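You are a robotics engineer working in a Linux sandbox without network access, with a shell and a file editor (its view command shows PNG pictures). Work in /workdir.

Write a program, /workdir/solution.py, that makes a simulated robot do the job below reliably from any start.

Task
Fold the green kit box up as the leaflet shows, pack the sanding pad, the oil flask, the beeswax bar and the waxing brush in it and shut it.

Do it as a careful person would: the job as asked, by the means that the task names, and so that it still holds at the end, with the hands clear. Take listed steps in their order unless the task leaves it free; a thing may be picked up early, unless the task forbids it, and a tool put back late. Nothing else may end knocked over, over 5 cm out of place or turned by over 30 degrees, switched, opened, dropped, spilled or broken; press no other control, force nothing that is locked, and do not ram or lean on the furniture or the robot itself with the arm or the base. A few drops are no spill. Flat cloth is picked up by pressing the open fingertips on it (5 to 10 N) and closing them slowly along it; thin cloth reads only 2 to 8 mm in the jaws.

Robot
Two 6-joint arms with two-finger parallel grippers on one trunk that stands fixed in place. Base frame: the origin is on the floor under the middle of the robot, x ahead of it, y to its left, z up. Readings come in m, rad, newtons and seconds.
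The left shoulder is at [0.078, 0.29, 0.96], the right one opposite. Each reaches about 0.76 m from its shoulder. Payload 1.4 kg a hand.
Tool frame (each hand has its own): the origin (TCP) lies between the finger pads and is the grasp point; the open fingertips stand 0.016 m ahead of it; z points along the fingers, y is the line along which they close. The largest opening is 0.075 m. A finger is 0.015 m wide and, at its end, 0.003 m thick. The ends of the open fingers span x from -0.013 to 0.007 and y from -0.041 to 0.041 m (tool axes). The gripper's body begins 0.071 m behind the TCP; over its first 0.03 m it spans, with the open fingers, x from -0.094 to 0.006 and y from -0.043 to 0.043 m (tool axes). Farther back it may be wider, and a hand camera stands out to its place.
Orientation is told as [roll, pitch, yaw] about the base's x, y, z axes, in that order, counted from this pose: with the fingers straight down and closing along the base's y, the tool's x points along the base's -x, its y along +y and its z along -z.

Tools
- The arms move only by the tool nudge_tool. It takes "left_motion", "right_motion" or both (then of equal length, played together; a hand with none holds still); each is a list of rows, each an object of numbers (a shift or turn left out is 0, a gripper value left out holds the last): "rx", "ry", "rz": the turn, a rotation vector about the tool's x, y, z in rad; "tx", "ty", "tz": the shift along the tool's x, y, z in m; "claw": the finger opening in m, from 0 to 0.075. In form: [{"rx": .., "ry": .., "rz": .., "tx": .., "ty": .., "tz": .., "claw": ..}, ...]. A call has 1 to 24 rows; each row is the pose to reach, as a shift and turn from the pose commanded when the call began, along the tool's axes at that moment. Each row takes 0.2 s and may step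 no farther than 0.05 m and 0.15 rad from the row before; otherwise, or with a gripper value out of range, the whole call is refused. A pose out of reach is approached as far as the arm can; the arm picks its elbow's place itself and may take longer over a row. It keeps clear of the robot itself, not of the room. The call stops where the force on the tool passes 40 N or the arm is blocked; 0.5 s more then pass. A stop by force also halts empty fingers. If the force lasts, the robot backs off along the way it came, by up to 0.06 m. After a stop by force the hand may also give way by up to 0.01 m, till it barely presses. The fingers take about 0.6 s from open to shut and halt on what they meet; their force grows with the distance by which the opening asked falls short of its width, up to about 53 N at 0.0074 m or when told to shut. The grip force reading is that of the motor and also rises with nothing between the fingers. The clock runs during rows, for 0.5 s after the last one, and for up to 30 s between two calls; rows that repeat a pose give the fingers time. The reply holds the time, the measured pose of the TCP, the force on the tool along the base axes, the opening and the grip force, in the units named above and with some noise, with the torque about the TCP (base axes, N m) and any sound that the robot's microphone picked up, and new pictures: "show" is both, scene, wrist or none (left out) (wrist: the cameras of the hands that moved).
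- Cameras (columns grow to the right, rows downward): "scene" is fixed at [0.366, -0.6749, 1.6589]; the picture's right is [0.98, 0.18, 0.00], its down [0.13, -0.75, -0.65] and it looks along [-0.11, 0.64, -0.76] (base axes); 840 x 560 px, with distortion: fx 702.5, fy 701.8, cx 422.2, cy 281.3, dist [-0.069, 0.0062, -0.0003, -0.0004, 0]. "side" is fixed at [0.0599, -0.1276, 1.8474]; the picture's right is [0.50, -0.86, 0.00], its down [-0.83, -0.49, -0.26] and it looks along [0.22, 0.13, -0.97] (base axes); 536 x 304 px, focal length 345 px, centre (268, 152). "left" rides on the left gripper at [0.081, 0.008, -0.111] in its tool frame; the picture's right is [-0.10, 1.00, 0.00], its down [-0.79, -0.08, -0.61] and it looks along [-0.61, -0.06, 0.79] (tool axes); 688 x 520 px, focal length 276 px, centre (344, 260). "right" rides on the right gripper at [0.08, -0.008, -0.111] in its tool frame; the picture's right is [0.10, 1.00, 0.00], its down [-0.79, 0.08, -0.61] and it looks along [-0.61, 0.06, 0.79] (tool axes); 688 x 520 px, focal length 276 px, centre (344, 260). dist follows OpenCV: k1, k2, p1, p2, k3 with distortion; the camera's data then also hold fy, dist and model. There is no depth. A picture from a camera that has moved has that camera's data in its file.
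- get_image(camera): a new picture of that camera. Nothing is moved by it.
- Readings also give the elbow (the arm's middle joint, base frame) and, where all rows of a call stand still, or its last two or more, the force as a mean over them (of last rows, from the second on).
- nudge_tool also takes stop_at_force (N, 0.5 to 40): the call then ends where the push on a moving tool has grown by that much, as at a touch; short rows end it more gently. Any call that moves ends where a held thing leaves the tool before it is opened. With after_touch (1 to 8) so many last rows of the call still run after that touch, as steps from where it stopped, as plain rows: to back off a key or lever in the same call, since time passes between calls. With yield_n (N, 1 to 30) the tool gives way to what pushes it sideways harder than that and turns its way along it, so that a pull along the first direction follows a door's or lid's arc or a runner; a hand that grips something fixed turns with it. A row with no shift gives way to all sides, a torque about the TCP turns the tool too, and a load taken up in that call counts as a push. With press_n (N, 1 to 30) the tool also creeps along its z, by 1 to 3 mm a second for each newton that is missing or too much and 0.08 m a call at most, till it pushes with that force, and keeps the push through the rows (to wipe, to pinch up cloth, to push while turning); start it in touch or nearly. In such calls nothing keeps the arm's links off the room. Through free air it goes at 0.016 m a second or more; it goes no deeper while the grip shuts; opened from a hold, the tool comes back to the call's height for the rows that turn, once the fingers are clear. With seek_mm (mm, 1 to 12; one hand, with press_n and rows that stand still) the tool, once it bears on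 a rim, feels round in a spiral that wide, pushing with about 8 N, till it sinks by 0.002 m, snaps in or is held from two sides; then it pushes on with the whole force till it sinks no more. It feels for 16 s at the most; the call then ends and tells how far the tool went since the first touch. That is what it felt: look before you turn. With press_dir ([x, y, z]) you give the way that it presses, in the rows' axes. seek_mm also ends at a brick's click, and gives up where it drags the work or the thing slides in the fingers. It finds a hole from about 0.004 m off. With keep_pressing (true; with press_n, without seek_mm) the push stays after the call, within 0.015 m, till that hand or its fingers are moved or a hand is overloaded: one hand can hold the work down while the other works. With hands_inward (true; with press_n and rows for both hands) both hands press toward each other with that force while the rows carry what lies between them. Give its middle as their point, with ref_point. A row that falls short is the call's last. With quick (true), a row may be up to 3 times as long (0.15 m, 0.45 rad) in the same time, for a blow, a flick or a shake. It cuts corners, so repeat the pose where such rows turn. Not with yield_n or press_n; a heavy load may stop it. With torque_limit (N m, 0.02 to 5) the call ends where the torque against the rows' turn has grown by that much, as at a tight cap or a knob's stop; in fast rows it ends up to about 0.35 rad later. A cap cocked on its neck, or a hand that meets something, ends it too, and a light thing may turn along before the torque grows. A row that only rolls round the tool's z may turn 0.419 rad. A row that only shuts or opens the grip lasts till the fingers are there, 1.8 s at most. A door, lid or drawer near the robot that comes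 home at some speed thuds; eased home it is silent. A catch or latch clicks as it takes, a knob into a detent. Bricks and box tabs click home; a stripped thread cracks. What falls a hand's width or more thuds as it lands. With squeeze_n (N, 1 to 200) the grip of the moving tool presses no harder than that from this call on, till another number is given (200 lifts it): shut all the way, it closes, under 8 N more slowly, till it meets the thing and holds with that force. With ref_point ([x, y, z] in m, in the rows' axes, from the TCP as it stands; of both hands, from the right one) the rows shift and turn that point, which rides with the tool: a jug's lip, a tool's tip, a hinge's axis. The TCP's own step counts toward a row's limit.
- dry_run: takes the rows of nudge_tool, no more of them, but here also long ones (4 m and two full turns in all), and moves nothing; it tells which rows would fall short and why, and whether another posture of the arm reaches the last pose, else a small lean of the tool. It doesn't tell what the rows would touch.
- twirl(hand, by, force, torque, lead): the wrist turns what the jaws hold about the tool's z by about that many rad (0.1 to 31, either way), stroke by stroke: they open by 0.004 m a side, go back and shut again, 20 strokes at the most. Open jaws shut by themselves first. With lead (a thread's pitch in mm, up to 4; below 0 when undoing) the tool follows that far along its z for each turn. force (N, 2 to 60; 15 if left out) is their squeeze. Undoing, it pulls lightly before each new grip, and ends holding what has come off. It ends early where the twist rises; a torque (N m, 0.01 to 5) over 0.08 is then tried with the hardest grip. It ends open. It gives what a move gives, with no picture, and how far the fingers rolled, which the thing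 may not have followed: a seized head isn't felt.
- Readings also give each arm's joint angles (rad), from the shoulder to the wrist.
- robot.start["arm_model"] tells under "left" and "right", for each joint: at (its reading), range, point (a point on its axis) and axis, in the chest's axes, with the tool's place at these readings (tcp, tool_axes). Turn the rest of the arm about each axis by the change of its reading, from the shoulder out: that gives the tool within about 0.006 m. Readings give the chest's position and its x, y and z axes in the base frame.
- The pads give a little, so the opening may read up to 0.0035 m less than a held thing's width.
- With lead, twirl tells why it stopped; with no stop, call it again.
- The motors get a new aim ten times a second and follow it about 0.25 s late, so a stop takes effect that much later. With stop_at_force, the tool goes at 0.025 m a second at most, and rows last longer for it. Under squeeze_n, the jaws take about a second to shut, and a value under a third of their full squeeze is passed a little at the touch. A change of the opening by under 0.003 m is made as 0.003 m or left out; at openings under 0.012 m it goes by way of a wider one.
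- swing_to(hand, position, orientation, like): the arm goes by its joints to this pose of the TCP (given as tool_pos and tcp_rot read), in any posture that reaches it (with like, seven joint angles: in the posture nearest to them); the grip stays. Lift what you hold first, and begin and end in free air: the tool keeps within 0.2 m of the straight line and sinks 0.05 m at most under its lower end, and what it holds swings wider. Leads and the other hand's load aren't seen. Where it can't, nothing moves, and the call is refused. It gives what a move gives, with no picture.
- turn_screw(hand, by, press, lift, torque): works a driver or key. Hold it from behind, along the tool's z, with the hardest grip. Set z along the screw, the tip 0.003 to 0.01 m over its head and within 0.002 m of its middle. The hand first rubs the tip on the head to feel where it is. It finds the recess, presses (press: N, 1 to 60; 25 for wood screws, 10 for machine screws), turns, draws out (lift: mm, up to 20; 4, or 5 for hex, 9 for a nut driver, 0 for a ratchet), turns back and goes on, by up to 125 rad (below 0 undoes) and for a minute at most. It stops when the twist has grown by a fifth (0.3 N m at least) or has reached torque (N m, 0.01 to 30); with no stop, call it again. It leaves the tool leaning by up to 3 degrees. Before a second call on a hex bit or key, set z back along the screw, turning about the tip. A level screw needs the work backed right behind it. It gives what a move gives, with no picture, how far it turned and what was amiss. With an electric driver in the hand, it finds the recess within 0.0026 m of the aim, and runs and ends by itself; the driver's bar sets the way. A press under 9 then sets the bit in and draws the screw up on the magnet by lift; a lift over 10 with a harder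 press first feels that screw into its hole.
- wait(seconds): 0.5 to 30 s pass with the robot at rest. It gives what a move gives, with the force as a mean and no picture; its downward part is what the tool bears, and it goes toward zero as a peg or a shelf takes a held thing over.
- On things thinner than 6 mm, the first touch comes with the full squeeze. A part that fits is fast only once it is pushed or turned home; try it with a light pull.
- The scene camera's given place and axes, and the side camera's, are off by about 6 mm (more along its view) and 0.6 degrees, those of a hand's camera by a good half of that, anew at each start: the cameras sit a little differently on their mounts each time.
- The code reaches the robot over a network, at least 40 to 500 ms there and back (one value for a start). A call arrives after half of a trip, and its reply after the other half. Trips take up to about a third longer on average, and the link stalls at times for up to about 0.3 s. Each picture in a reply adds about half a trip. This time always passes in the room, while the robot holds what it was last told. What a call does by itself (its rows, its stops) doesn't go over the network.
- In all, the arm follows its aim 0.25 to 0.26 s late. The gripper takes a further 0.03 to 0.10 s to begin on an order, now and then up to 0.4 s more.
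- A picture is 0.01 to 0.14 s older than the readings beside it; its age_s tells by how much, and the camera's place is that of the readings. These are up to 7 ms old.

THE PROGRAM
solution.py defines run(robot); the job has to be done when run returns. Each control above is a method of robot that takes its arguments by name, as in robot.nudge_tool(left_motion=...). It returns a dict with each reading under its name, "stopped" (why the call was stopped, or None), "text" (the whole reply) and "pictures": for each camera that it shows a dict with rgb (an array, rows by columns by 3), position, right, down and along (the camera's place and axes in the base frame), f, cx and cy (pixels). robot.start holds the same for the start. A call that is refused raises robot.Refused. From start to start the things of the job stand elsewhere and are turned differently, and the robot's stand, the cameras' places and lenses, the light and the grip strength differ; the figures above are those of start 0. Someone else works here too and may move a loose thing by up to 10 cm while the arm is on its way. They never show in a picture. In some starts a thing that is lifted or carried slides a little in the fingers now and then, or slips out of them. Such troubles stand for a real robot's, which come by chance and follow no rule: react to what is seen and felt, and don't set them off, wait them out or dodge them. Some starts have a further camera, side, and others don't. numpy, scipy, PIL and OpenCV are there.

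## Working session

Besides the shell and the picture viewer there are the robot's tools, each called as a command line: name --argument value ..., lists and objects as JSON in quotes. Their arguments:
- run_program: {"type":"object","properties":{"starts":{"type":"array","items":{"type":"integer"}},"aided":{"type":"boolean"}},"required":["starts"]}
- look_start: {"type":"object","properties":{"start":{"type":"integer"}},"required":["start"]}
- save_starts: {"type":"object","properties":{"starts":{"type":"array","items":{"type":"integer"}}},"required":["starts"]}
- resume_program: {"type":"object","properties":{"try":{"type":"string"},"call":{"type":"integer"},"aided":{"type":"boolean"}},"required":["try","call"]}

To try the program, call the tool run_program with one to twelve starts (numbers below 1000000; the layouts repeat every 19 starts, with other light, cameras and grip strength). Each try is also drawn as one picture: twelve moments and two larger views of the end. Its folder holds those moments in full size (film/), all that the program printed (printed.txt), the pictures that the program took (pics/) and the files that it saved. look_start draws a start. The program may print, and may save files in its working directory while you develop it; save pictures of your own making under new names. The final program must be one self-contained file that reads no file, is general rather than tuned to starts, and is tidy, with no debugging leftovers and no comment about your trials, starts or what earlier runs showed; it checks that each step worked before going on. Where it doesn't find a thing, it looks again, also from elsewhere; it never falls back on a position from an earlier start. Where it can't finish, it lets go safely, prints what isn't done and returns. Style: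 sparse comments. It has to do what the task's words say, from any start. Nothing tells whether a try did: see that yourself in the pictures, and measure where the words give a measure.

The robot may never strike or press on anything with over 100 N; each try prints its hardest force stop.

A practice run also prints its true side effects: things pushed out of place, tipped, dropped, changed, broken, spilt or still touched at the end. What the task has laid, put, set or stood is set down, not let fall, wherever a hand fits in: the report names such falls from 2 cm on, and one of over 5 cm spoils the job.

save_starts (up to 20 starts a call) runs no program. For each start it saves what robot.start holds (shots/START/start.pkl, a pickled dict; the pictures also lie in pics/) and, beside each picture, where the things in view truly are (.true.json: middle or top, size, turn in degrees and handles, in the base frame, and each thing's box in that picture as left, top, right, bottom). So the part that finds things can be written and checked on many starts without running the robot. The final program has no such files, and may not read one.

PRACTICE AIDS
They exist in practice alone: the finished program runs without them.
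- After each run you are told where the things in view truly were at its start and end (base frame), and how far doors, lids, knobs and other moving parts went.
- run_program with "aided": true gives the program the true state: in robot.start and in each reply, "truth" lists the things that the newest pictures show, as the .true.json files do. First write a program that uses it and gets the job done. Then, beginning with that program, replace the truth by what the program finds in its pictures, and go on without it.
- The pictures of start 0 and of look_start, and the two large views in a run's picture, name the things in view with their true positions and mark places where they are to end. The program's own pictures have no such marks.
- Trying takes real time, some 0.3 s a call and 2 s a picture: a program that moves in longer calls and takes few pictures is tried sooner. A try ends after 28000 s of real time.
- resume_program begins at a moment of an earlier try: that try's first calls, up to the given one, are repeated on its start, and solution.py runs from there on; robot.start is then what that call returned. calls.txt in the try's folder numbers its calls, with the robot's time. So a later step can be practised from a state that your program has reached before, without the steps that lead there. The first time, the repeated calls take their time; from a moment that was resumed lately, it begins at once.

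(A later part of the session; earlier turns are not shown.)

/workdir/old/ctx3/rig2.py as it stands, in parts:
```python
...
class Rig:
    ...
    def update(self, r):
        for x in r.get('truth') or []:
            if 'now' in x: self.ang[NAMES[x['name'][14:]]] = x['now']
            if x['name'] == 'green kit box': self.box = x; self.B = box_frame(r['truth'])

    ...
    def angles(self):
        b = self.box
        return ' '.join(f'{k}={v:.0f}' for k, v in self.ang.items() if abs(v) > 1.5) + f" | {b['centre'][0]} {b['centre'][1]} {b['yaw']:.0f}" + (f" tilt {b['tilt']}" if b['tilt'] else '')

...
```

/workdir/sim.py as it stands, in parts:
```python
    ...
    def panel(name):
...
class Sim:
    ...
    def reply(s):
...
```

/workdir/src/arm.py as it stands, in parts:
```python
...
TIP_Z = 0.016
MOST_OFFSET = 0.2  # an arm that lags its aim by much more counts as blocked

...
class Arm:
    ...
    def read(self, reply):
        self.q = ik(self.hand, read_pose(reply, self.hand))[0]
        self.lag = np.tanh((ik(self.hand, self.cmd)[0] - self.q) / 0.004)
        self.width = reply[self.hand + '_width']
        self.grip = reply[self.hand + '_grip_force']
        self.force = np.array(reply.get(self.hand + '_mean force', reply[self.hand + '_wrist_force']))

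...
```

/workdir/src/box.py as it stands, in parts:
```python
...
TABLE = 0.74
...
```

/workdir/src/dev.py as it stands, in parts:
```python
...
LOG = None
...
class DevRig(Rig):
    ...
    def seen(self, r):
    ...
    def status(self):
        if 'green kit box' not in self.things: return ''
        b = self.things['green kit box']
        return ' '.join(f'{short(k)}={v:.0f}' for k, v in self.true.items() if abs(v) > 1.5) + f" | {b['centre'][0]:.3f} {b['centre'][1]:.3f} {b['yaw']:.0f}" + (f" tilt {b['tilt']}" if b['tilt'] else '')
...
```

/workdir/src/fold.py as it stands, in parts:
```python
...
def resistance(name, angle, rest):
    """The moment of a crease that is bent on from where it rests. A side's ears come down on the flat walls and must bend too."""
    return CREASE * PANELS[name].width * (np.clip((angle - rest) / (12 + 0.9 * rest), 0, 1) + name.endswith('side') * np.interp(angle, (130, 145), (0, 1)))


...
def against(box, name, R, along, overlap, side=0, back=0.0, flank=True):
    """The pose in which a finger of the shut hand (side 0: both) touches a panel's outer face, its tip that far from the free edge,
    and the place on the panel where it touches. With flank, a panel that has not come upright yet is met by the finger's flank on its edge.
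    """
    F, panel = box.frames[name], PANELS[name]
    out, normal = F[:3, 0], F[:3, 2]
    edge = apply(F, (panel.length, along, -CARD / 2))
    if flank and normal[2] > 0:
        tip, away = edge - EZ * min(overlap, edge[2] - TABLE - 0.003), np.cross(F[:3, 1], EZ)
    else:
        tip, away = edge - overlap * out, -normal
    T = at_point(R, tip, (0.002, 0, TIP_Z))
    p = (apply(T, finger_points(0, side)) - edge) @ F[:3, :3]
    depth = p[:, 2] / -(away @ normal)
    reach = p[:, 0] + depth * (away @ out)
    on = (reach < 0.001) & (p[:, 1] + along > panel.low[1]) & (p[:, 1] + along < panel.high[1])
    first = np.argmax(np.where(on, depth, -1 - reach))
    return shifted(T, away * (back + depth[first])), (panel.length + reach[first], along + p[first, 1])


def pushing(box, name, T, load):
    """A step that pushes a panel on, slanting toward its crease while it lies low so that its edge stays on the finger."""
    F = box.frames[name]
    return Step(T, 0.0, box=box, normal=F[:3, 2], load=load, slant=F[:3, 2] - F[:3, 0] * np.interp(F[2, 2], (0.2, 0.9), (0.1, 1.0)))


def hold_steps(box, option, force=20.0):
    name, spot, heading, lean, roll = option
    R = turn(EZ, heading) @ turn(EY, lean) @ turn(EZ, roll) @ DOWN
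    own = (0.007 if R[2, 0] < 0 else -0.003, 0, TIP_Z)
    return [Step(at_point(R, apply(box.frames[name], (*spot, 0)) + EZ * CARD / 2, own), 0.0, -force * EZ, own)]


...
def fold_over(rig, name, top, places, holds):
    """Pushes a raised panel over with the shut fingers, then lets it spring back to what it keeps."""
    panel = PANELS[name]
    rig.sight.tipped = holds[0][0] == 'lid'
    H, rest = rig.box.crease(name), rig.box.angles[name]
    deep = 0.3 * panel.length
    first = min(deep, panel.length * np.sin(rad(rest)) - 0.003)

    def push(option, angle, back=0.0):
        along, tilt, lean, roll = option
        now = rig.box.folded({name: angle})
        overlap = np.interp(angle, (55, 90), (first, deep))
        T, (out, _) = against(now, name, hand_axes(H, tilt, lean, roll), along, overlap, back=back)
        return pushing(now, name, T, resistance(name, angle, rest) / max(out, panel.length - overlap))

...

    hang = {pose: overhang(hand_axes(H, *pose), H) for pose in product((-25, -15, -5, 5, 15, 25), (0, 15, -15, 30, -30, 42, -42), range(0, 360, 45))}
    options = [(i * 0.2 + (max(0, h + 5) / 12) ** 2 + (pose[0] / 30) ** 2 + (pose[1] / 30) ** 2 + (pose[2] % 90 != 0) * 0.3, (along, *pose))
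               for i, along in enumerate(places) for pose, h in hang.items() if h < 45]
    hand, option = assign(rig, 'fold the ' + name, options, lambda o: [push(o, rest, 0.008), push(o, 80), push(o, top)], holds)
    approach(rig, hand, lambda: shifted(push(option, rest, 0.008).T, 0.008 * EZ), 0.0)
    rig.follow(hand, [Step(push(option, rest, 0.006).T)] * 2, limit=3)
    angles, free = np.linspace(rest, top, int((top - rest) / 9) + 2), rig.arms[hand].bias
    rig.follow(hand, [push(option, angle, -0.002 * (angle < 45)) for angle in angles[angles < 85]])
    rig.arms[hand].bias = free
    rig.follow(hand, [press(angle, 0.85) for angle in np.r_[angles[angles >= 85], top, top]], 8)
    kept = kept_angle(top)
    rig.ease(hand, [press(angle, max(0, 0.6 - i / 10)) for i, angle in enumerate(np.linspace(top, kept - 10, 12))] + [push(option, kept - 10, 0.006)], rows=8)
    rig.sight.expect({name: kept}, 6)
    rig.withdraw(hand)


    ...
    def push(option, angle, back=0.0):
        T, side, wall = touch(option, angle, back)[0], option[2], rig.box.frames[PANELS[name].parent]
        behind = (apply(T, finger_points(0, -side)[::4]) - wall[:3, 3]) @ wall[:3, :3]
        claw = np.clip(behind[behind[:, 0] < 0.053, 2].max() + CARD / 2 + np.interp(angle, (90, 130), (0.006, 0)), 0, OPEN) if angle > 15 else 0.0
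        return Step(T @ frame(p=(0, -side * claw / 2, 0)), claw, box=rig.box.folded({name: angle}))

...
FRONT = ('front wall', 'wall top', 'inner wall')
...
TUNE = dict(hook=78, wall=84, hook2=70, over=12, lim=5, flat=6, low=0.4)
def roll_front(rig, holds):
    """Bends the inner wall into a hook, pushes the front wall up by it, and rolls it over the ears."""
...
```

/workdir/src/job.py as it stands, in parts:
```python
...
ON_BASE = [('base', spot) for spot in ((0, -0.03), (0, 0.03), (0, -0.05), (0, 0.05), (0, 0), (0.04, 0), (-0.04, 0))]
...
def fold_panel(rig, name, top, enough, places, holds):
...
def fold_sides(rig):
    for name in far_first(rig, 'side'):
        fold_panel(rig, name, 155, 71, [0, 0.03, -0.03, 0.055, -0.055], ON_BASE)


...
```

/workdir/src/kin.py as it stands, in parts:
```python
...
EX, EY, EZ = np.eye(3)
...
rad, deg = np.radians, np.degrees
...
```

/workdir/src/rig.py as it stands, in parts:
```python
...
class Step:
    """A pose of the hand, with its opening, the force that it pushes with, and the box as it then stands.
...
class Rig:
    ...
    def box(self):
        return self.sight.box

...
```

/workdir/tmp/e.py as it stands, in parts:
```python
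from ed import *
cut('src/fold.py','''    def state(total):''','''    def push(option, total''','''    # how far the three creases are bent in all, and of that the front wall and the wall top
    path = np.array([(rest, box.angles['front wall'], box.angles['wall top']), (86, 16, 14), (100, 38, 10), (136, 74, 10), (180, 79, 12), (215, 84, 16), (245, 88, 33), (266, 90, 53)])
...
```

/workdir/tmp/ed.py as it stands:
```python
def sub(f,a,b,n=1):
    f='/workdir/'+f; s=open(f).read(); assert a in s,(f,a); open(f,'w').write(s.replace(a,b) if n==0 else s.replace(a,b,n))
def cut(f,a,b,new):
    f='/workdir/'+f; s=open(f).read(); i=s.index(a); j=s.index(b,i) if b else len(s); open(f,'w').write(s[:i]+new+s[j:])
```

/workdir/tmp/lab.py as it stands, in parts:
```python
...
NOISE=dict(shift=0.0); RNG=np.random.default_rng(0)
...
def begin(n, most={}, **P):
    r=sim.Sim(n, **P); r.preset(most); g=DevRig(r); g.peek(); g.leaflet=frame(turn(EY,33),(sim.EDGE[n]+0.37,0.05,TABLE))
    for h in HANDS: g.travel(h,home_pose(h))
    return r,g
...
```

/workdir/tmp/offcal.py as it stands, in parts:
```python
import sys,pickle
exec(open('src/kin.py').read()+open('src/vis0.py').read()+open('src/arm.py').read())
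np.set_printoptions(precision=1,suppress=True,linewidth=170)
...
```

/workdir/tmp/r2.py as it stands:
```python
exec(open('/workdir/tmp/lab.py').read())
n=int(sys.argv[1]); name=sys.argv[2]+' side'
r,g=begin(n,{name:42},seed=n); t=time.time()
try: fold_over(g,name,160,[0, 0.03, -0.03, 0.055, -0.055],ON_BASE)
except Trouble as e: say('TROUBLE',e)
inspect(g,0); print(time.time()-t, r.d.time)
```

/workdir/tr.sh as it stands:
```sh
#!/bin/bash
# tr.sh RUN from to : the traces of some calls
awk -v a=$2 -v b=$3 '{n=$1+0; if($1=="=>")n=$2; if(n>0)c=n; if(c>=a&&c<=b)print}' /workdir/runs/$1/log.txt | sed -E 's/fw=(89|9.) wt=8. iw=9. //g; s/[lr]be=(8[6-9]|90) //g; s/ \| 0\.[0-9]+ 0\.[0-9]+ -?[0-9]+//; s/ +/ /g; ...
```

```bash
cd /workdir; for r in 040_start9 040_start3 040_start12 040_start14 041_start12; do echo == $r; awk '/^[lr] lift/{p=1} /^[lr] (fold|raise)/{p=0} /^=>/{if(p)print; p=0; next} p' runs/$r/log.txt | grep -v "look\|SWING\|SETBACK\|holder\|w [0-9][0-9]/-1 g 0 " | sed -E 's/ \|.*//; s/(fw=(89|9.) wt=8. iw=9. )//; s/[lr][fb]e=[0-9-]+ ?//g; s/ +/ /g; s/\[ /[/g; s/, \(.base.*//; s/, None.*//' | cut -c1-130 | head -48; done
```

```text
== 040_start9
l lift the left side ((0.055, 0, 0, 0, 50)
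 36 l err [-5.5 -0.8 -3.1] load [-5.1 1. -13.3] w 75/74 g 0 
 37 l err [-3.6 -1.2 -3.9] load [-5.4 1.1 -13.2] w 63/74 g 5 
 38 l ls:27 err [-1.6 -0.7 -6.4] load [-5.4 1.3 -11.7] w 43/64 g 0 ls=6
 39 l ls:50 err [-14.7 0.9 -20.6] load [-4.5 2.4 -9.7] w 0/61 g 45 ls=6
=> 45 ls=6
l lift the left side ((0, 15, 0, 0, 43)
 51 l err [-4.3 0.7 -4.2] load [-4.9 -0.5 -12.9] w 75/74 g 0 ls=6
 52 l err [-3.4 0.8 -5. ] load [-5.2 -0.4 -12.5] w 61/74 g 6 ls=6
 53 l ls:30 err [2.2 -0.5 -5.5] load [-6.1 0.7 -10.6] w 52/62 g 6 ls=29
 54 l ls:49 err [3.8 -0.9 -6.5] load [-8.4 1.7 -9.5] w 49/61 g 6 ls=45
=> 60 ls=18
l lift the right side ((-0.03, -15, 180, 0, 50)
 95 l err [-0.4 1.8 -1.5] load [5.2 -0.6 -13.1] w 74/74 g 1 ls=77
 96 l err [1.1 2.2 -1.6] load [5.1 -0.9 -13. ] w 61/74 g 6 ls=77
 97 l rs:27 err [4.7 0.7 -5.9] load [3.1 -0.2 -10.8] w 40/62 g 0 ls=77
=> 103 ls=77
l lift the right side ((-0.03, -15, 180, 0, 50)
 109 l err [-0.5 3.7 -1.2] load [5.2 -0.7 -13.1] w 75/74 g 0 ls=77
 110 l err [-0.5 4.3 -1.4] load [5.3 -0.9 -13.2] w 58/74 g 6 ls=77
 111 l rs:27 err [7.6 0.7 -6.3] load [2.9 -0.3 -10.2] w 34/60 g 0 ls=77
=> 117 ls=77
l lift the right side ((-0.055, -15, 180, 0, 43)
 123 l err [-1.2 3. -1.5] load [5.2 -0.4 -12.1] w 75/74 g 0 ls=77
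 124 l err [-1.1 4.3 -1.3] load [5.3 -0.6 -12.4] w 57/74 g 6 ls=77
 125 l rs:24 err [0.4 0.4 -3.2] load [4. 0. -10.7] w 54/58 g 6 ls=77 rs=23
 126 l rs:44 err [9.8 1.5 -12.3] load [3. -0.5 -9. ] w 20/57 g 0 ls=77 rs=5
=> 132 ls=77 rs=5
l lift the right side ((0, -28, 180, 0, 50)
 138 l err [0.1 5.2 -2.2] load [5.4 -1.1 -14.5] w 75/74 g 0 ls=77 rs=5
 139 l err [1.2 5.9 -2.3] load [5.3 -1.3 -14.5] w 59/74 g 5 ls=77 rs=6
 140 l rs:32 err [-1.8 0.7 -4.5] load [4.2 1. -10.5] w 50/60 g 6 ls=77 rs=30
 141 l rs:56 err [-2.9 0.7 -5.3] load [4.6 0.5 -11.5] w 48/58 g 10 ls=77 rs=51
=> 147 ls=77 rs=21
l lift the inner wall ((0, 28, 0, 0, 36)
 302 l err [-4.2 -1.2 -2.4] load [0.6 -5.2 -13.7] w 74/74 g 1 ls=70 rs=74 
 303 l err [-3.8 0.2 -2.2] load [0.8 -5.4 -13.6] w 57/74 g 6 ls=70 rs=74 
 304 l wt:10 iw:10 err [0.6 1. -3.2] load [-1. -4.3 -11.1] w 50/59 g 7 wt=10 iw=12 ls=70 rs=74 
 305 l wt:18 iw:18 err [0.5 1.7 -4.2] load [-1.1 -4.5 -11.3] w 48/59 g 8 wt=11 iw=28 ls=70 rs=74 
=> 311 iw=8 ls=70 rs=74 
l lift the inner wall ((-0.012, 28, 0, 0, 36)
 317 l wt:3 iw:3 err [-4.6 -0.8 -1.9] load [0.5 -5.1 -13.7] w 75/74 g 0 iw=8 ls=70 rs=74 
 318 l wt:3 iw:3 err [-4.4 -2. -2. ] load [0.9 -5. -13.8] w 60/74 g 5 iw=8 ls=70 rs=74 
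 319 l wt:13 iw:13 err [0.3 0.9 -3.5] load [-1.1 -4.1 -10.8] w 54/62 g 6 wt=8 iw=21 ls=70 rs=74 
 320 l wt:21 iw:21 err [0.8 2.1 -4.7] load [-1.2 -4.6 -10.6] w 51/62 g 5 wt=12 iw=33 ls=70 rs=74 
=> 326 iw=11 ls=70 rs=74 
r lift the flap ((0, 0, 180, 0, 50)
 484 r err [-0.1 -1.6 -2.6] load [0.4 7.1 -12.3] w 65/65 g 0 ls=91 rs=91 
== 040_start3
l lift the left side ((0.03, 15, 180, 10, 43)
 36 l err [-5.5 2.3 -4.5] load [-5.6 1.3 -11.1] w 75/75 g 0 
 37 l err [-5. 2.7 -5.2] load [-6.1 1.4 -10.7] w 68/75 g 6 
 38 l ls:23 err [1. 1.1 -4.9] load [-6.1 1.8 -11.5] w 59/69 g 5 ls=22
 STOPPED stopped in row 6 (left hand): the arm was blocked (hand on something outside); the commanded pose is now the measured one
 STOP call 39 left rows 6 q [-12.8 44.8 108.3 -9.1 11.1 -98.8] last [-13.3 47.8 114.6 0.7 7.3 -95.8]
=> 51 ls=8
l lift the left side ((0.03, 15, 180, 10, 36)
 61 l err [-4.3 0.7 -5.2] load [-5.7 0.9 -11.9] w 75/75 g 1 ls=8
 62 l err [-3.4 0.4 -4.2] load [-5.8 0.9 -12.7] w 66/75 g 6 ls=8
 63 l ls:27 err [-2. -0. -3.8] load [-4.8 1. -13.2] w 63/68 g 6 ls=28
 STOPPED stopped in row 5 (left hand): the arm was blocked (hand on something outside); the commanded pose is now the measured one
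 STOP call 64 left rows 5 q [-12.7 45.7 104. -3.2 11.3 -99.4] last [-13.6 50. 108.4 9.6 7. -96.6]
=> 76 ls=15
r lift the right side ((0.03, 28, 0, 0, 50)
 121 r err [2.1 -5.4 -4.3] load [4.8 0.3 -12. ] w 74/74 g 0 ls=78
 122 r err [5.8 -5.3 -4.3] load [4.3 0.3 -11.9] w 66/74 g 10 ls=78
 123 r rs:27 err [0.5 -0.3 -5. ] load [3.9 -1.3 -10.4] w 62/66 g 8 ls=78 rs=28
 124 r rs:50 err [-4.4 -2.3 -8. ] load [4.5 -1.1 -11.7] w 49/63 g 5 ls=78 rs=44
=> 130 ls=78 rs=17
l lift the inner wall ((0.012, 15, 0, 0, 36)
 228 l err [-3.4 -2.8 -2.1] load [0.6 -4.8 -13.4] w 74/74 g 1 ls=75 rs=74 
 229 l err [-2.9 -1. -2.8] load [0.5 -5.1 -13.1] w 57/74 g 6 ls=75 rs=74 
 230 l wt:10 iw:10 err [0.1 -0.2 -3.2] load [-0.3 -4. -11.1] w 55/59 g 9 wt=10 iw=10 ls=75 rs=74 
 231 l wt:18 iw:18 err [0.6 -0.4 -3.7] load [0. -3.6 -12.3] w 54/59 g 6 wt=18 iw=21 ls=75 rs=74 
=> 237 wt=2 iw=4 ls=75 rs=74 
l lift the inner wall ((0.012, 15, 0, 0, 36)
 243 l wt:3 iw:3 err [-3.1 -2.5 -2.9] load [-0.4 -5.2 -11.4] w 75/74 g 0 wt=2 iw=4 ls=75 rs=74 
 244 l wt:3 iw:3 err [-2.9 -3.7 -2.8] load [-0.3 -4.9 -11.5] w 60/74 g 7 wt=2 iw=4 ls=75 rs=74 
 245 l wt:13 iw:13 err [0.6 0.6 -3. ] load [-0.6 -4.7 -9.8] w 54/62 g 5 wt=12 iw=15 ls=75 rs=74 
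 246 l wt:21 iw:21 err [1. 1.4 -3.8] load [-0.6 -4.9 -11. ] w 51/61 g 6 wt=20 iw=23 ls=75 rs=74 
=> 252 wt=4 iw=6 ls=75 rs=74 
== 040_start12
l lift the left side ((0.03, 0, 0, 0, 43)
 38 l err [-5. -1.9 -5.6] load [-5.3 1. -13. ] w 75/74 g 0 
 39 l err [-2.6 -1.7 -6.4] load [-5.8 0.9 -12.5] w 62/74 g 12 
 40 l ls:23 err [-0.7 -0.1 -5.9] load [-6.1 0.8 -11.2] w 58/64 g 7 ls=24
 STOPPED stopped in row 6 (left hand): the arm was blocked; the commanded pose is now the measured one
 STOP call 41 left rows 6 q [-25.6 39.7 113.6 -9.4 -10.9 71.1] last [-26.3 43. 118. 3.4 -7.1 68. ]
=> 54 ls=14
r lift the right side ((0.03, 28, 0, 0, 50)
 102 r err [2.3 -7.2 -3. ] load [5.4 0.9 -14.2] w 74/74 g 1 ls=78
 103 r err [3.3 -7.2 -3.1] load [5.3 1.1 -14.2] w 64/74 g 6 ls=78
 104 r rs:27 err [-0.8 0.3 -5.5] load [4.4 -0.6 -11.6] w 58/65 g 7 ls=78 rs=25
 105 r rs:50 err [-4.9 -0.5 -7.5] load [4.6 -1.6 -11.7] w 48/62 g 8 ls=78 rs=41
=> 111 ls=78 rs=15
l lift the inner wall ((0.012, 15, 0, 0, 29)
 204 l err [-2.9 -1.7 -2.9] load [-0.1 -5. -11. ] w 75/74 g 2 ls=76 rs=73 
 205 l err [-2.8 -0.1 -3.4] load [-0.2 -5.3 -10.9] w 60/74 g 6 ls=76 rs=73 
 206 l wt:7 iw:7 err [0.9 1.1 -3.1] load [-1.4 -4.3 -9. ] w 54/62 g 4 wt=7 iw=8 ls=76 rs=73 
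 207 l wt:14 iw:14 err [1.3 1.4 -4. ] load [-0.8 -4.7 -9.5] w 52/61 g 6 wt=13 iw=15 ls=76 rs=73 
=> 213 ls=76 rs=73 
l lift the inner wall ((0.012, 15, 0, 0, 29)
 219 l err [-2.7 -3.9 -3. ] load [-0.5 -4.7 -10.2] w 75/74 g 1 ls=76 rs=73 
 220 l err [-2.9 -2.4 -3.3] load [-0.8 -5. -9.9] w 63/74 g 7 ls=76 rs=73 
 221 l wt:8 iw:8 err [1.1 2.4 -3.1] load [-1.6 -4.8 -9.8] w 53/64 g 7 wt=8 iw=8 ls=76 rs=73 
 222 l wt:15 iw:15 err [1.4 3.4 -4.5] load [-1.1 -5.4 -9.9] w 49/64 g 5 wt=13 iw=16 ls=76 rs=73 
=> 228 ls=76 rs=73 
l lift the inner wall ((0, 15, 0, 0, 50)
 240 l err [-4.9 -1.8 -3.3] load [0.5 -5.3 -12.3] w 75/74 g 0 ls=76 rs=73 
 241 l err [-4.8 -2.4 -3.6] load [0.7 -5.2 -12.4] w 64/74 g 6 ls=76 rs=73 
 242 l wt:14 iw:14 err [1.3 1.7 -4.6] load [-0.9 -5.1 -9.2] w 55/65 g 6 wt=13 iw=14 ls=76 rs=73 
 243 l wt:25 iw:25 err [-3.4 -11.8 -11.8] load [0.3 -1.4 -10.2] w 32/63 g 0 wt=3 iw=2 ls=88 rs=73 
=> 249 wt=3 iw=2 ls=78 rs=73 
l lift the inner wall ((0, 15, 0, 0, 50)
 255 l wt:3 iw:3 err [-4.4 -3.4 -3.4] load [0.1 -4.9 -11.4] w 75/74 g 0 wt=3 iw=2 ls=78 rs=73 
 256 l wt:3 iw:3 err [-4. -3.1 -3.6] load [-0. -4.9 -11.2] w 63/74 g 6 wt=3 iw=3 ls=78 rs=73 
 257 l wt:17 iw:17 err [1. 0.8 -4.3] load [-0.9 -4.7 -9.2] w 56/64 g 6 wt=17 iw=16 ls=78 rs=73 
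 258 l wt:28 iw:28 err [-3. 7.1 -1.4] load [-0.4 -6.5 -10.7] w 38/63 g 5 wt=21 iw=30 ls=84 rs=73 
=> 264 wt=5 iw=9 ls=78 rs=73 
== 040_start14
r lift the left side ((-0.055, -38, 180, -10, 43)
 37 r err [-4.6 -3.3 -5.7] load [-5.8 -1. -11. ] w 75/75 g 0 
 STOPPED stopped in row 1 (right hand): the arm was blocked (hand on something outside); the commanded pose is now the measured on
 STOP call 38 right rows 1 q [34.5 65.9 57. 27.8 -31.4 -44.4] last [36.4 73.2 61.2 39.1 -31.2 -43. ]
=> 50 
l lift the left side ((0, 0, 0, 0, 36)
 62 l err [-2.6 0.9 -4.4] load [-5.4 0.7 -13.2] w 74/74 g 2 
 63 l err [-2.8 1.1 -4.7] load [-5.3 0.6 -13.7] w 61/74 g 8 
 64 l ls:19 err [-0.9 0.1 -4.2] load [-4.3 0.8 -12.8] w 58/63 g 8 ls=20
 65 l ls:36 err [0.1 0.2 -5.4] load [-4.8 0.8 -12. ] w 54/61 g 5 ls=34
=> 71 ls=12
r lift the right side ((0.055, 15, 0, 0, 43)
 115 r err [1.8 -4. -1.5] load [5.1 -0.3 -12.7] w 75/74 g 2 ls=77
 116 r err [1.9 -4.8 -1.3] load [5.1 -0.1 -12.7] w 62/74 g 5 ls=77
 117 r rs:23 err [0.9 0.2 -3.1] load [4.1 -0.4 -11.5] w 59/64 g 6 ls=77 rs=22
 118 r rs:43 err [-2.7 -0.3 -5.2] load [4.7 -0.5 -11.9] w 49/62 g 7 ls=77 rs=37
=> 124 ls=77 rs=12
l lift the inner wall ((0.012, 15, 0, 0, 29)
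 228 l err [-3.1 -1.9 -1.2] load [-0.3 -4.9 -10.5] w 74/74 g 1 ls=75 rs=74 
 229 l err [-3.3 -0.5 -1.8] load [-0.5 -5.1 -10. ] w 61/74 g 6 ls=75 rs=74 
 230 l wt:7 iw:7 err [0.7 -0.4 -2.2] load [-0.7 -3.9 -9.5] w 58/63 g 7 wt=7 iw=7 ls=75 rs=74 
 231 l wt:14 iw:14 err [1. 0.8 -2.7] load [-0.9 -4.6 -9.4] w 54/62 g 5 wt=15 iw=14 ls=75 rs=74 
=> 237 ls=75 rs=74 
l lift the inner wall ((0.012, 15, 0, 0, 29)
 243 l err [-3.7 -1.3 -1.7] load [0.2 -5.1 -11.9] w 75/74 g 0 ls=75 rs=74 
 244 l err [-3.6 -1.2 -1.8] load [0.4 -5.1 -12.2] w 59/74 g 7 ls=75 rs=74 
 245 l wt:7 iw:7 err [0.3 -1.6 -2.3] load [-0.2 -3.7 -11.9] w 59/61 g 5 wt=8 iw=8 ls=75 rs=74 
 246 l wt:15 iw:15 err [1. 0.6 -2.9] load [-0.2 -4.4 -11.3] w 53/61 g 6 wt=16 iw=15 ls=75 rs=74 
=> 252 ls=75 rs=74 
l lift the inner wall ((0.012, 15, 0, 0, 29)
 258 l err [-3.3 -2.4 -1.7] load [-0.4 -4.7 -9.8] w 75/74 g 0 ls=75 rs=74 
 259 l err [-3.4 -2.8 -1.9] load [-0.4 -4.6 -9.7] w 63/74 g 7 ls=75 rs=74 
 260 l wt:7 iw:7 err [0.3 -1.3 -1.9] load [-0.7 -3.6 -9.8] w 62/65 g 4 wt=9 iw=6 ls=75 rs=74 
 261 l wt:15 iw:15 err [1.1 2.3 -3.5] load [-1.4 -4.9 -9.2] w 53/64 g 8 wt=16 iw=13 ls=75 rs=74 
=> 267 ls=75 rs=74 
l lift the inner wall ((0.012, 15, 0, 0, 50)
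 279 l err [-3.5 0.2 -1.7] load [-0.1 -4.9 -10.3] w 75/74 g 0 ls=75 rs=74 
 280 l err [-3.6 -0. -1.8] load [-0.4 -4.8 -9.9] w 60/74 g 6 ls=75 rs=74 
 281 l wt:13 iw:13 err [0.7 1.2 -2.4] load [-1. -4.3 -10.4] w 52/62 g 7 wt=15 iw=13 ls=75 rs=74 
 282 l wt:25 iw:25 err [1.3 3.4 -3.2] load [-0.9 -5.9 -10. ] w 46/61 g 6 wt=17 iw=33 ls=75 rs=74 
=> 288 wt=2 iw=10 ls=75 rs=74 
== 041_start12
l lift the left side ((0.03, 0, 0, 0, 43)
 38 l err [-5.6 -0.6 -5.7] load [-5.5 0.7 -12.4] w 75/74 g 0 
 39 l err [-3. -0.8 -5.9] load [-5.7 0.7 -12.4] w 64/74 g 5 
 40 l ls:23 err [-0.1 0.2 -5.8] load [-5.9 0.6 -11.2] w 58/65 g 8 ls=23
 STOPPED stopped in row 6 (left hand): the arm was blocked; the commanded pose is now the measured one
 STOP call 41 left rows 6 q [-25.2 39.7 113.3 -9.8 -10.2 71.2] last [-26. 43. 117. 5. -6.5 67.8]
=> 54 ls=13
```

```bash
cd /workdir; ./tr.sh 041_start12 54 72 170; echo; ./tr.sh 041_start12 89 105 170; echo;  ./tr.sh 040_start9 493 511 170
```

```text
=> 54 ls=13 || margin 48 pose [-13.4 0.4] -0.2 
 57 look right 0.93 [0.9 0.4 -0.2] pose [-14.9 0.5] -0.1 
 58 r err [-1.8 -0.8 -1.2] load [0.6 0. -0.9] w 0/-1 g 40 ls=13
 holder right tip err [-9.1 -5.4 -8.9] load [1.7 0.7 -21.7] F [-2.5 -2.7 23.7]
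l fold the left side ((-0.03, 5, 0, 180), ('base', (0, -0.03), -149, 38, 270)) cost 3.5 reach 0.0 {}
 61 look left 0.98 [-2.3 1.1 -0.3] pose [-13.3 -0.4] -0.0 
 62 l err [-1.2 -1.5 -0.5] load [0.2 0.2 0.8] w 0/-1 g 45 ls=13
 63 l err [0.4 -1. -2. ] load [-0.1 0.2 1.2] w 0/-1 g 45 ls=13
 64 l err [-3. -0.4 -4.8] load [-0.3 0.4 1.8] w 0/-1 g 46 ls=13
 65 l err [3.4 0.7 2.2] load [-0.7 0.4 1.3] w 0/0 g 45 ls=16
 66 l ls:22 err [2.2 -0.6 2.2] load [-1.7 0.9 2.2] w 0/0 g 45 ls=19
 67 l ls:30 err [1.2 0.3 1.7] load [-1.7 0.7 1.6] w 0/0 g 45 ls=15
 68 l ls:39 err [-12.2 0.9 -2.7] load [-0.5 0.5 1.9] w 0/0 g 46 ls=15
 69 l ls:48 err [-1.9 -0.7 -1.2] load [-0.3 0.5 2. ] w 0/0 g 45 ls=15
 70 l ls:56 err [0.7 0.9 1.9] load [-0.2 0.3 1.3] w 0/0 g 46 ls=15
 71 l ls:65 err [0.4 2.8 1.3] load [-0.5 0.3 1.5] w 0/0 g 45 ls=15
 72 l ls:74 err [0.7 2.3 0.5] load [-0.4 0.4 1.7] w 0/0 g 45 ls=15

=> 89 ls=15 || margin 38 pose [-14.5 0.5] -0.1 
 holder right tip err [-8.7 -4.6 -8.6] load [2.1 1. -22.9] F [-3.1 -2.8 24.4]
l fold the left side ((0, 5, 0, 180), None) cost -0.5 reach 0.0 {}
 91 look left 0.88 [-0.8 1.7 0.3] pose [-14.2 -0.3] -0.1 
 92 l err [-2.3 -0.3 0.3] load [0.2 -0.1 -0.2] w 0/-1 g 46 ls=15
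 93 l err [0.2 0.7 -1. ] load [-0.6 0.1 0.5] w 0/-1 g 46 ls=15
 94 l err [0.2 0.3 2.6] load [0.3 -0.2 -0.7] w 0/-1 g 46 ls=15
 95 l err [4.9 0.2 -4.4] load [-0.6 0.2 0.8] w 0/0 g 45 ls=13
 96 l ls:23 err [1. 0.3 -2. ] load [-2.9 0.3 1.4] w 0/0 g 45 ls=25
 97 l ls:32 err [1. 0. -3.9] load [-4.6 0.4 1.6] w 0/0 g 45 ls=32
 98 l ls:40 err [0.2 -0.4 -3.9] load [-6.6 0.4 1.5] w 0/0 g 45 ls=41
 99 l ls:49 err [-1.8 -0.4 -4.3] load [-7.3 0.5 1.4] w 0/0 g 45 ls=49
 100 l ls:57 err [-2.4 -0.4 -3.8] load [-6.7 0.4 0.8] w 0/0 g 45 ls=57
 101 l ls:66 err [-3.4 -0.3 -0.3] load [-5.8 0.1 -0.2] w 0/0 g 45 ls=68
 102 l ls:75 err [-0.4 -0.3 0.3] load [-5.4 0.2 -0.3] w 0/0 g 45 ls=72
 103 l ls:83 err [0.7 -0. 2.6] load [-5.5 0.1 -0.8] w 0/0 g 45 ls=78
 104 l ls:92 err [0.4 -0.1 4.2] load [-5.1 -0.1 -2.1] w 0/0 g 45 ls=87
 105 l ls:100 err [-8.6 -0.1 -1.8] load [-3.9 -0.1 -2. ] w 0/0 g 45 ls=108

=> 493 fl=17 ls=91 lfe=90 rs=91 rfe=90 || margin 5 pose [-8.8 -4. ] 0.3 
 holder left tip err [-9.8 0.3 -5.4] load [0.5 0.5 -18.6] F [-1.4 2.4 24.4]
r raise the back wall ((0, 0, -30, 0, 1), None) cost -2.2 reach 0.0 {}
 495 look right 0.86 [-2. 0.8 0.8] pose [-6.4 -4.9] 0.1 
 496 r err [-6.1 -8.4 3.3] load [-0.3 2.4 1. ] w 24/-1 g 0 fl=17 ls=91 lfe=90 rs=91 rfe=90
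 497 r err [-0.8 0.5 11. ] load [-0.2 2. -0.4] w 24/24 g 0 fl=17 ls=91 lfe=90 rs=91 rfe=90
 498 r err [0.8 -0.4 10.6] load [0.2 3.5 -3.3] w 24/24 g 0 fl=17 ls=91 lfe=90 rs=91 rfe=90
 499 r err [0.7 -11.5 10.4] load [1.3 7.5 -5.7] w 24/24 g 0 fl=16 ls=91 lfe=90 rs=91 rfe=90
 500 r err [0.4 -11.1 10.2] load [0.4 6.9 -4.4] w 24/24 g 0 fl=16 ls=91 lfe=90 rs=91 rfe=90
 501 r bw:3 fl:35 err [-0.6 -17.7 -8.6] load [-0.5 6.1 1.6] w 6/6 g 1 fl=19 ls=91 lfe=90 rs=91 rfe=90
 502 r bw:60 li:4 fl:12 err [-2.5 10.1 -8.5] load [0.7 0.2 4.3] w 6/6 g 0 fl=19 ls=91 lfe=90 rs=91 rfe=90
 503 r bw:94 li:4 fl:0 err [-7.8 12.1 -15.6] load [2.8 1.3 -3.2] w 6/6 g 0 fl=19 ls=91 lfe=90 rs=91 rfe=90
 504 r bw:20 li:4 fl:29 err [-3.9 2.3 -2.3] load [0.5 0.2 2.7] w 6/6 g 0 fl=17 ls=91 lfe=90 rs=91 rfe=90
 505 r fl:36 err [-4.6 -3.7 -1.8] load [-0.2 2.7 0.3] w 6/6 g 0 fl=15 ls=91 lfe=90 rs=91 rfe=90
=> 511 fl=15 ls=91 lfe=90 rs=91 rfe=90 || margin 31 pose [-8.8 -3.8] 0.1 
 holder left tip err [-9.3 0.2 -5.3] load [0.4 0.6 -18.5] F [-0.7 2.5 24.1]
r raise the back wall ((-0.03, 0, -30, 0, 1), None) cost -1.9 reach 0.0 {}
```

```bash
cd /workdir; python3 - <<'E'
import sys; sys.path.insert(0,'tmp')
from ed import *
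cut('src/fold.py','def pushing(','def hold_steps','''def pushing(box, name, T, load):
    """A step that pushes a panel on; while that lies low, also toward its crease so that its edge stays on the finger."""
    F = box.frames[name]
    return Step(T, 0.0, -F[:3, 0] * np.interp(F[2, 2], (0.3, 0.8), (0.5, 6.0)) * (load > 0), box=box, normal=F[:3, 2], load=load, slant=F[:3, 2])


''')
sub('src/fold.py',"tip, away = edge - EZ * min(overlap, edge[2] - TABLE - 0.003), np.cross(F[:3, 1], EZ)","tip, away = edge - EZ * min(overlap, edge[2] - TABLE - 0.001), np.cross(F[:3, 1], EZ)")
sub('src/fold.py',"first = min(deep, panel.length * np.sin(rad(rest)) - 0.003)","first = min(deep, panel.length * np.sin(rad(rest)) - 0.001)")
sub('src/fold.py',"resistance(name, angle, rest) / max(out, panel.length - overlap))","(back <= 0) * resistance(name, angle + 1, rest) / max(out, panel.length - overlap))")
sub('src/fold.py',"[push(option, angle, -0.002 * (angle < 45)) for angle in angles[angles < 85]]","[push(option, angle) for angle in angles[angles < 85]]")
sub('src/arm.py',"MOST_OFFSET = 0.2","MOST_OFFSET = 0.18")
sub('src/job.py',"fold_panel(rig, name, 155, 71,","fold_panel(rig, name, 161, 80,")
open('tmp/batch.py','w').write('''exec(open('/workdir/tmp/lab.py').read())
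from multiprocessing import Pool
def job(a):
    global LOG,RNG
    tag,f,n,seed,kw=a; LOG=open(f'/workdir/tmp/b_{tag}_{seed}.txt','w'); RNG=np.random.default_rng(seed); NOISE['shift']=0.0012
    try: out=f(n,seed,**kw)
    except Trouble as e: out='TROUBLE '+str(e)[:30]
    return f'{tag} n{n} s{seed} {out}'
def batch(jobs):
    with Pool(2,maxtasksperchild=1) as p:
        for l in p.imap(job,jobs): print(l,flush=True)
def st(g): g.seen(g.robot.robot.reply()); return g.status().split('|')[0]
''')
open('tmp/b1.py','w').write('''exec(open('/workdir/tmp/batch.py').read())
def f(n,seed,**U):
    TUNE.update(U); R=np.random.default_rng(seed); s=R.uniform(.75,1.25,3)
    r,g=begin(n,{'left side':R.uniform(165,178),'right side':R.uniform(165,178),'left front ear':170,'right front ear':170,'wall top':R.uniform(10,24),'inner wall':R.uniform(26,34)},seed=seed,strength=dict(zip(FRONT,s)))
    a=st(g); m=[]; g.mark=lambda n:m.append(st(g))
    try: roll_front(g,ON_BASE)
    except Trouble as e: m.append('TROUBLE')
    return f'{s.round(2).tolist()} {r.latched} | {a} | {m}'
batch([(t,f,(12,3,9,14,15,0)[i%6],i,U) for t,U in eval(sys.argv[1]).items() for i in range(int(sys.argv[2]))])
''')
E
cd tmp; export OMP_NUM_THREADS=1 OPENBLAS_NUM_THREADS=1; time python3 b1.py "dict(new={}, old=dict(hook=60,hook2=58,wall=89,over=-15,flat=12,low=0.95))" 8 | cut -c1-200
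```

```text
new n12 s0 [1.07, 0.88, 0.77] True | wt=5 iw=9 ls=83 lfe=87 rs=90 rfe=86  | ['fw=91 wt=82 iw=99 ls=90 lfe=90 rs=91 rfe=90 ']
new n3 s1 [1.01, 1.23, 0.82] True | wt=2 iw=10 ls=90 lfe=86 rs=85 rfe=87  | ['fw=91 wt=50 iw=129 ls=90 lfe=90 rs=87 rfe=90 ']
new n9 s2 [0.88, 0.9, 1.16] True | wt=4 iw=8 ls=84 lfe=87 rs=89 rfe=86  | ['fw=91 wt=90 iw=91 ls=90 lfe=90 rs=90 rfe=90 ']
new n14 s3 [0.79, 0.87, 1.15] True | wt=2 iw=9 ls=89 lfe=87 rs=84 rfe=88  | ['fw=90 wt=90 iw=91 ls=90 lfe=90 rs=91 rfe=90 ']
new n15 s4 [1.22, 1.01, 1.24] False | wt=2 iw=10 ls=83 lfe=86 rs=89 rfe=86  | ['fw=13 wt=25 iw=11 ls=83 lfe=86 rs=89 rfe=86 ']
new n0 s5 [1.15, 1.15, 1.01] True | wt=2 iw=9 ls=85 lfe=86 rs=84 rfe=88  | ['fw=91 wt=81 iw=100 ls=90 lfe=90 rs=90 rfe=90 ']
new n12 s6 [1.02, 0.92, 0.93] True | wt=3 iw=10 ls=86 lfe=87 rs=90 rfe=86  | ['fw=91 wt=90 iw=92 ls=90 lfe=90 rs=91 rfe=90 ']
new n3 s7 [1.06, 1.2, 1.14] True | wt=5 iw=7 ls=84 lfe=85 rs=86 rfe=87  | ['fw=90 wt=83 iw=99 ls=90 lfe=90 rs=90 rfe=90 ']
old n12 s0 [1.07, 0.88, 0.77] False | wt=5 iw=9 ls=83 lfe=87 rs=90 rfe=86  | ['fw=90 wt=53 iw=127 ls=84 lfe=90 rs=90 rfe=90 ', 'TROUBLE']
old n3 s1 [1.01, 1.23, 0.82] True | wt=2 iw=10 ls=90 lfe=86 rs=85 rfe=87  | ['fw=90 wt=52 iw=128 ls=90 lfe=90 rs=87 rfe=90 ']
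old n9 s2 [0.88, 0.9, 1.16] True | wt=4 iw=8 ls=84 lfe=87 rs=89 rfe=86  | ['fw=90 wt=91 iw=91 ls=90 lfe=90 rs=90 rfe=90 ']
old n14 s3 [0.79, 0.87, 1.15] True | wt=2 iw=9 ls=89 lfe=87 rs=84 rfe=88  | ['fw=91 wt=91 iw=91 ls=90 lfe=90 rs=90 rfe=90 ']
old n15 s4 [1.22, 1.01, 1.24] True | wt=2 iw=10 ls=83 lfe=86 rs=89 rfe=86  | ['fw=91 wt=90 iw=91 ls=90 lfe=90 rs=91 rfe=90 ']
old n0 s5 [1.15, 1.15, 1.01] True | wt=2 iw=9 ls=85 lfe=86 rs=84 rfe=88  | ['fw=91 wt=82 iw=100 ls=90 lfe=90 rs=90 rfe=90 ']
old n12 s6 [1.02, 0.92, 0.93] True | wt=3 iw=10 ls=86 lfe=87 rs=90 rfe=86  | ['fw=91 wt=90 iw=91 ls=90 lfe=90 rs=91 rfe=90 ']
old n3 s7 [1.06, 1.2, 1.14] True | wt=5 iw=7 ls=84 lfe=85 rs=86 rfe=87  | ['fw=91 wt=89 iw=93 ls=90 lfe=90 rs=91 rfe=90 ']
real	3m22.135s
user	5m0.382s
sys	0m0.916s
```

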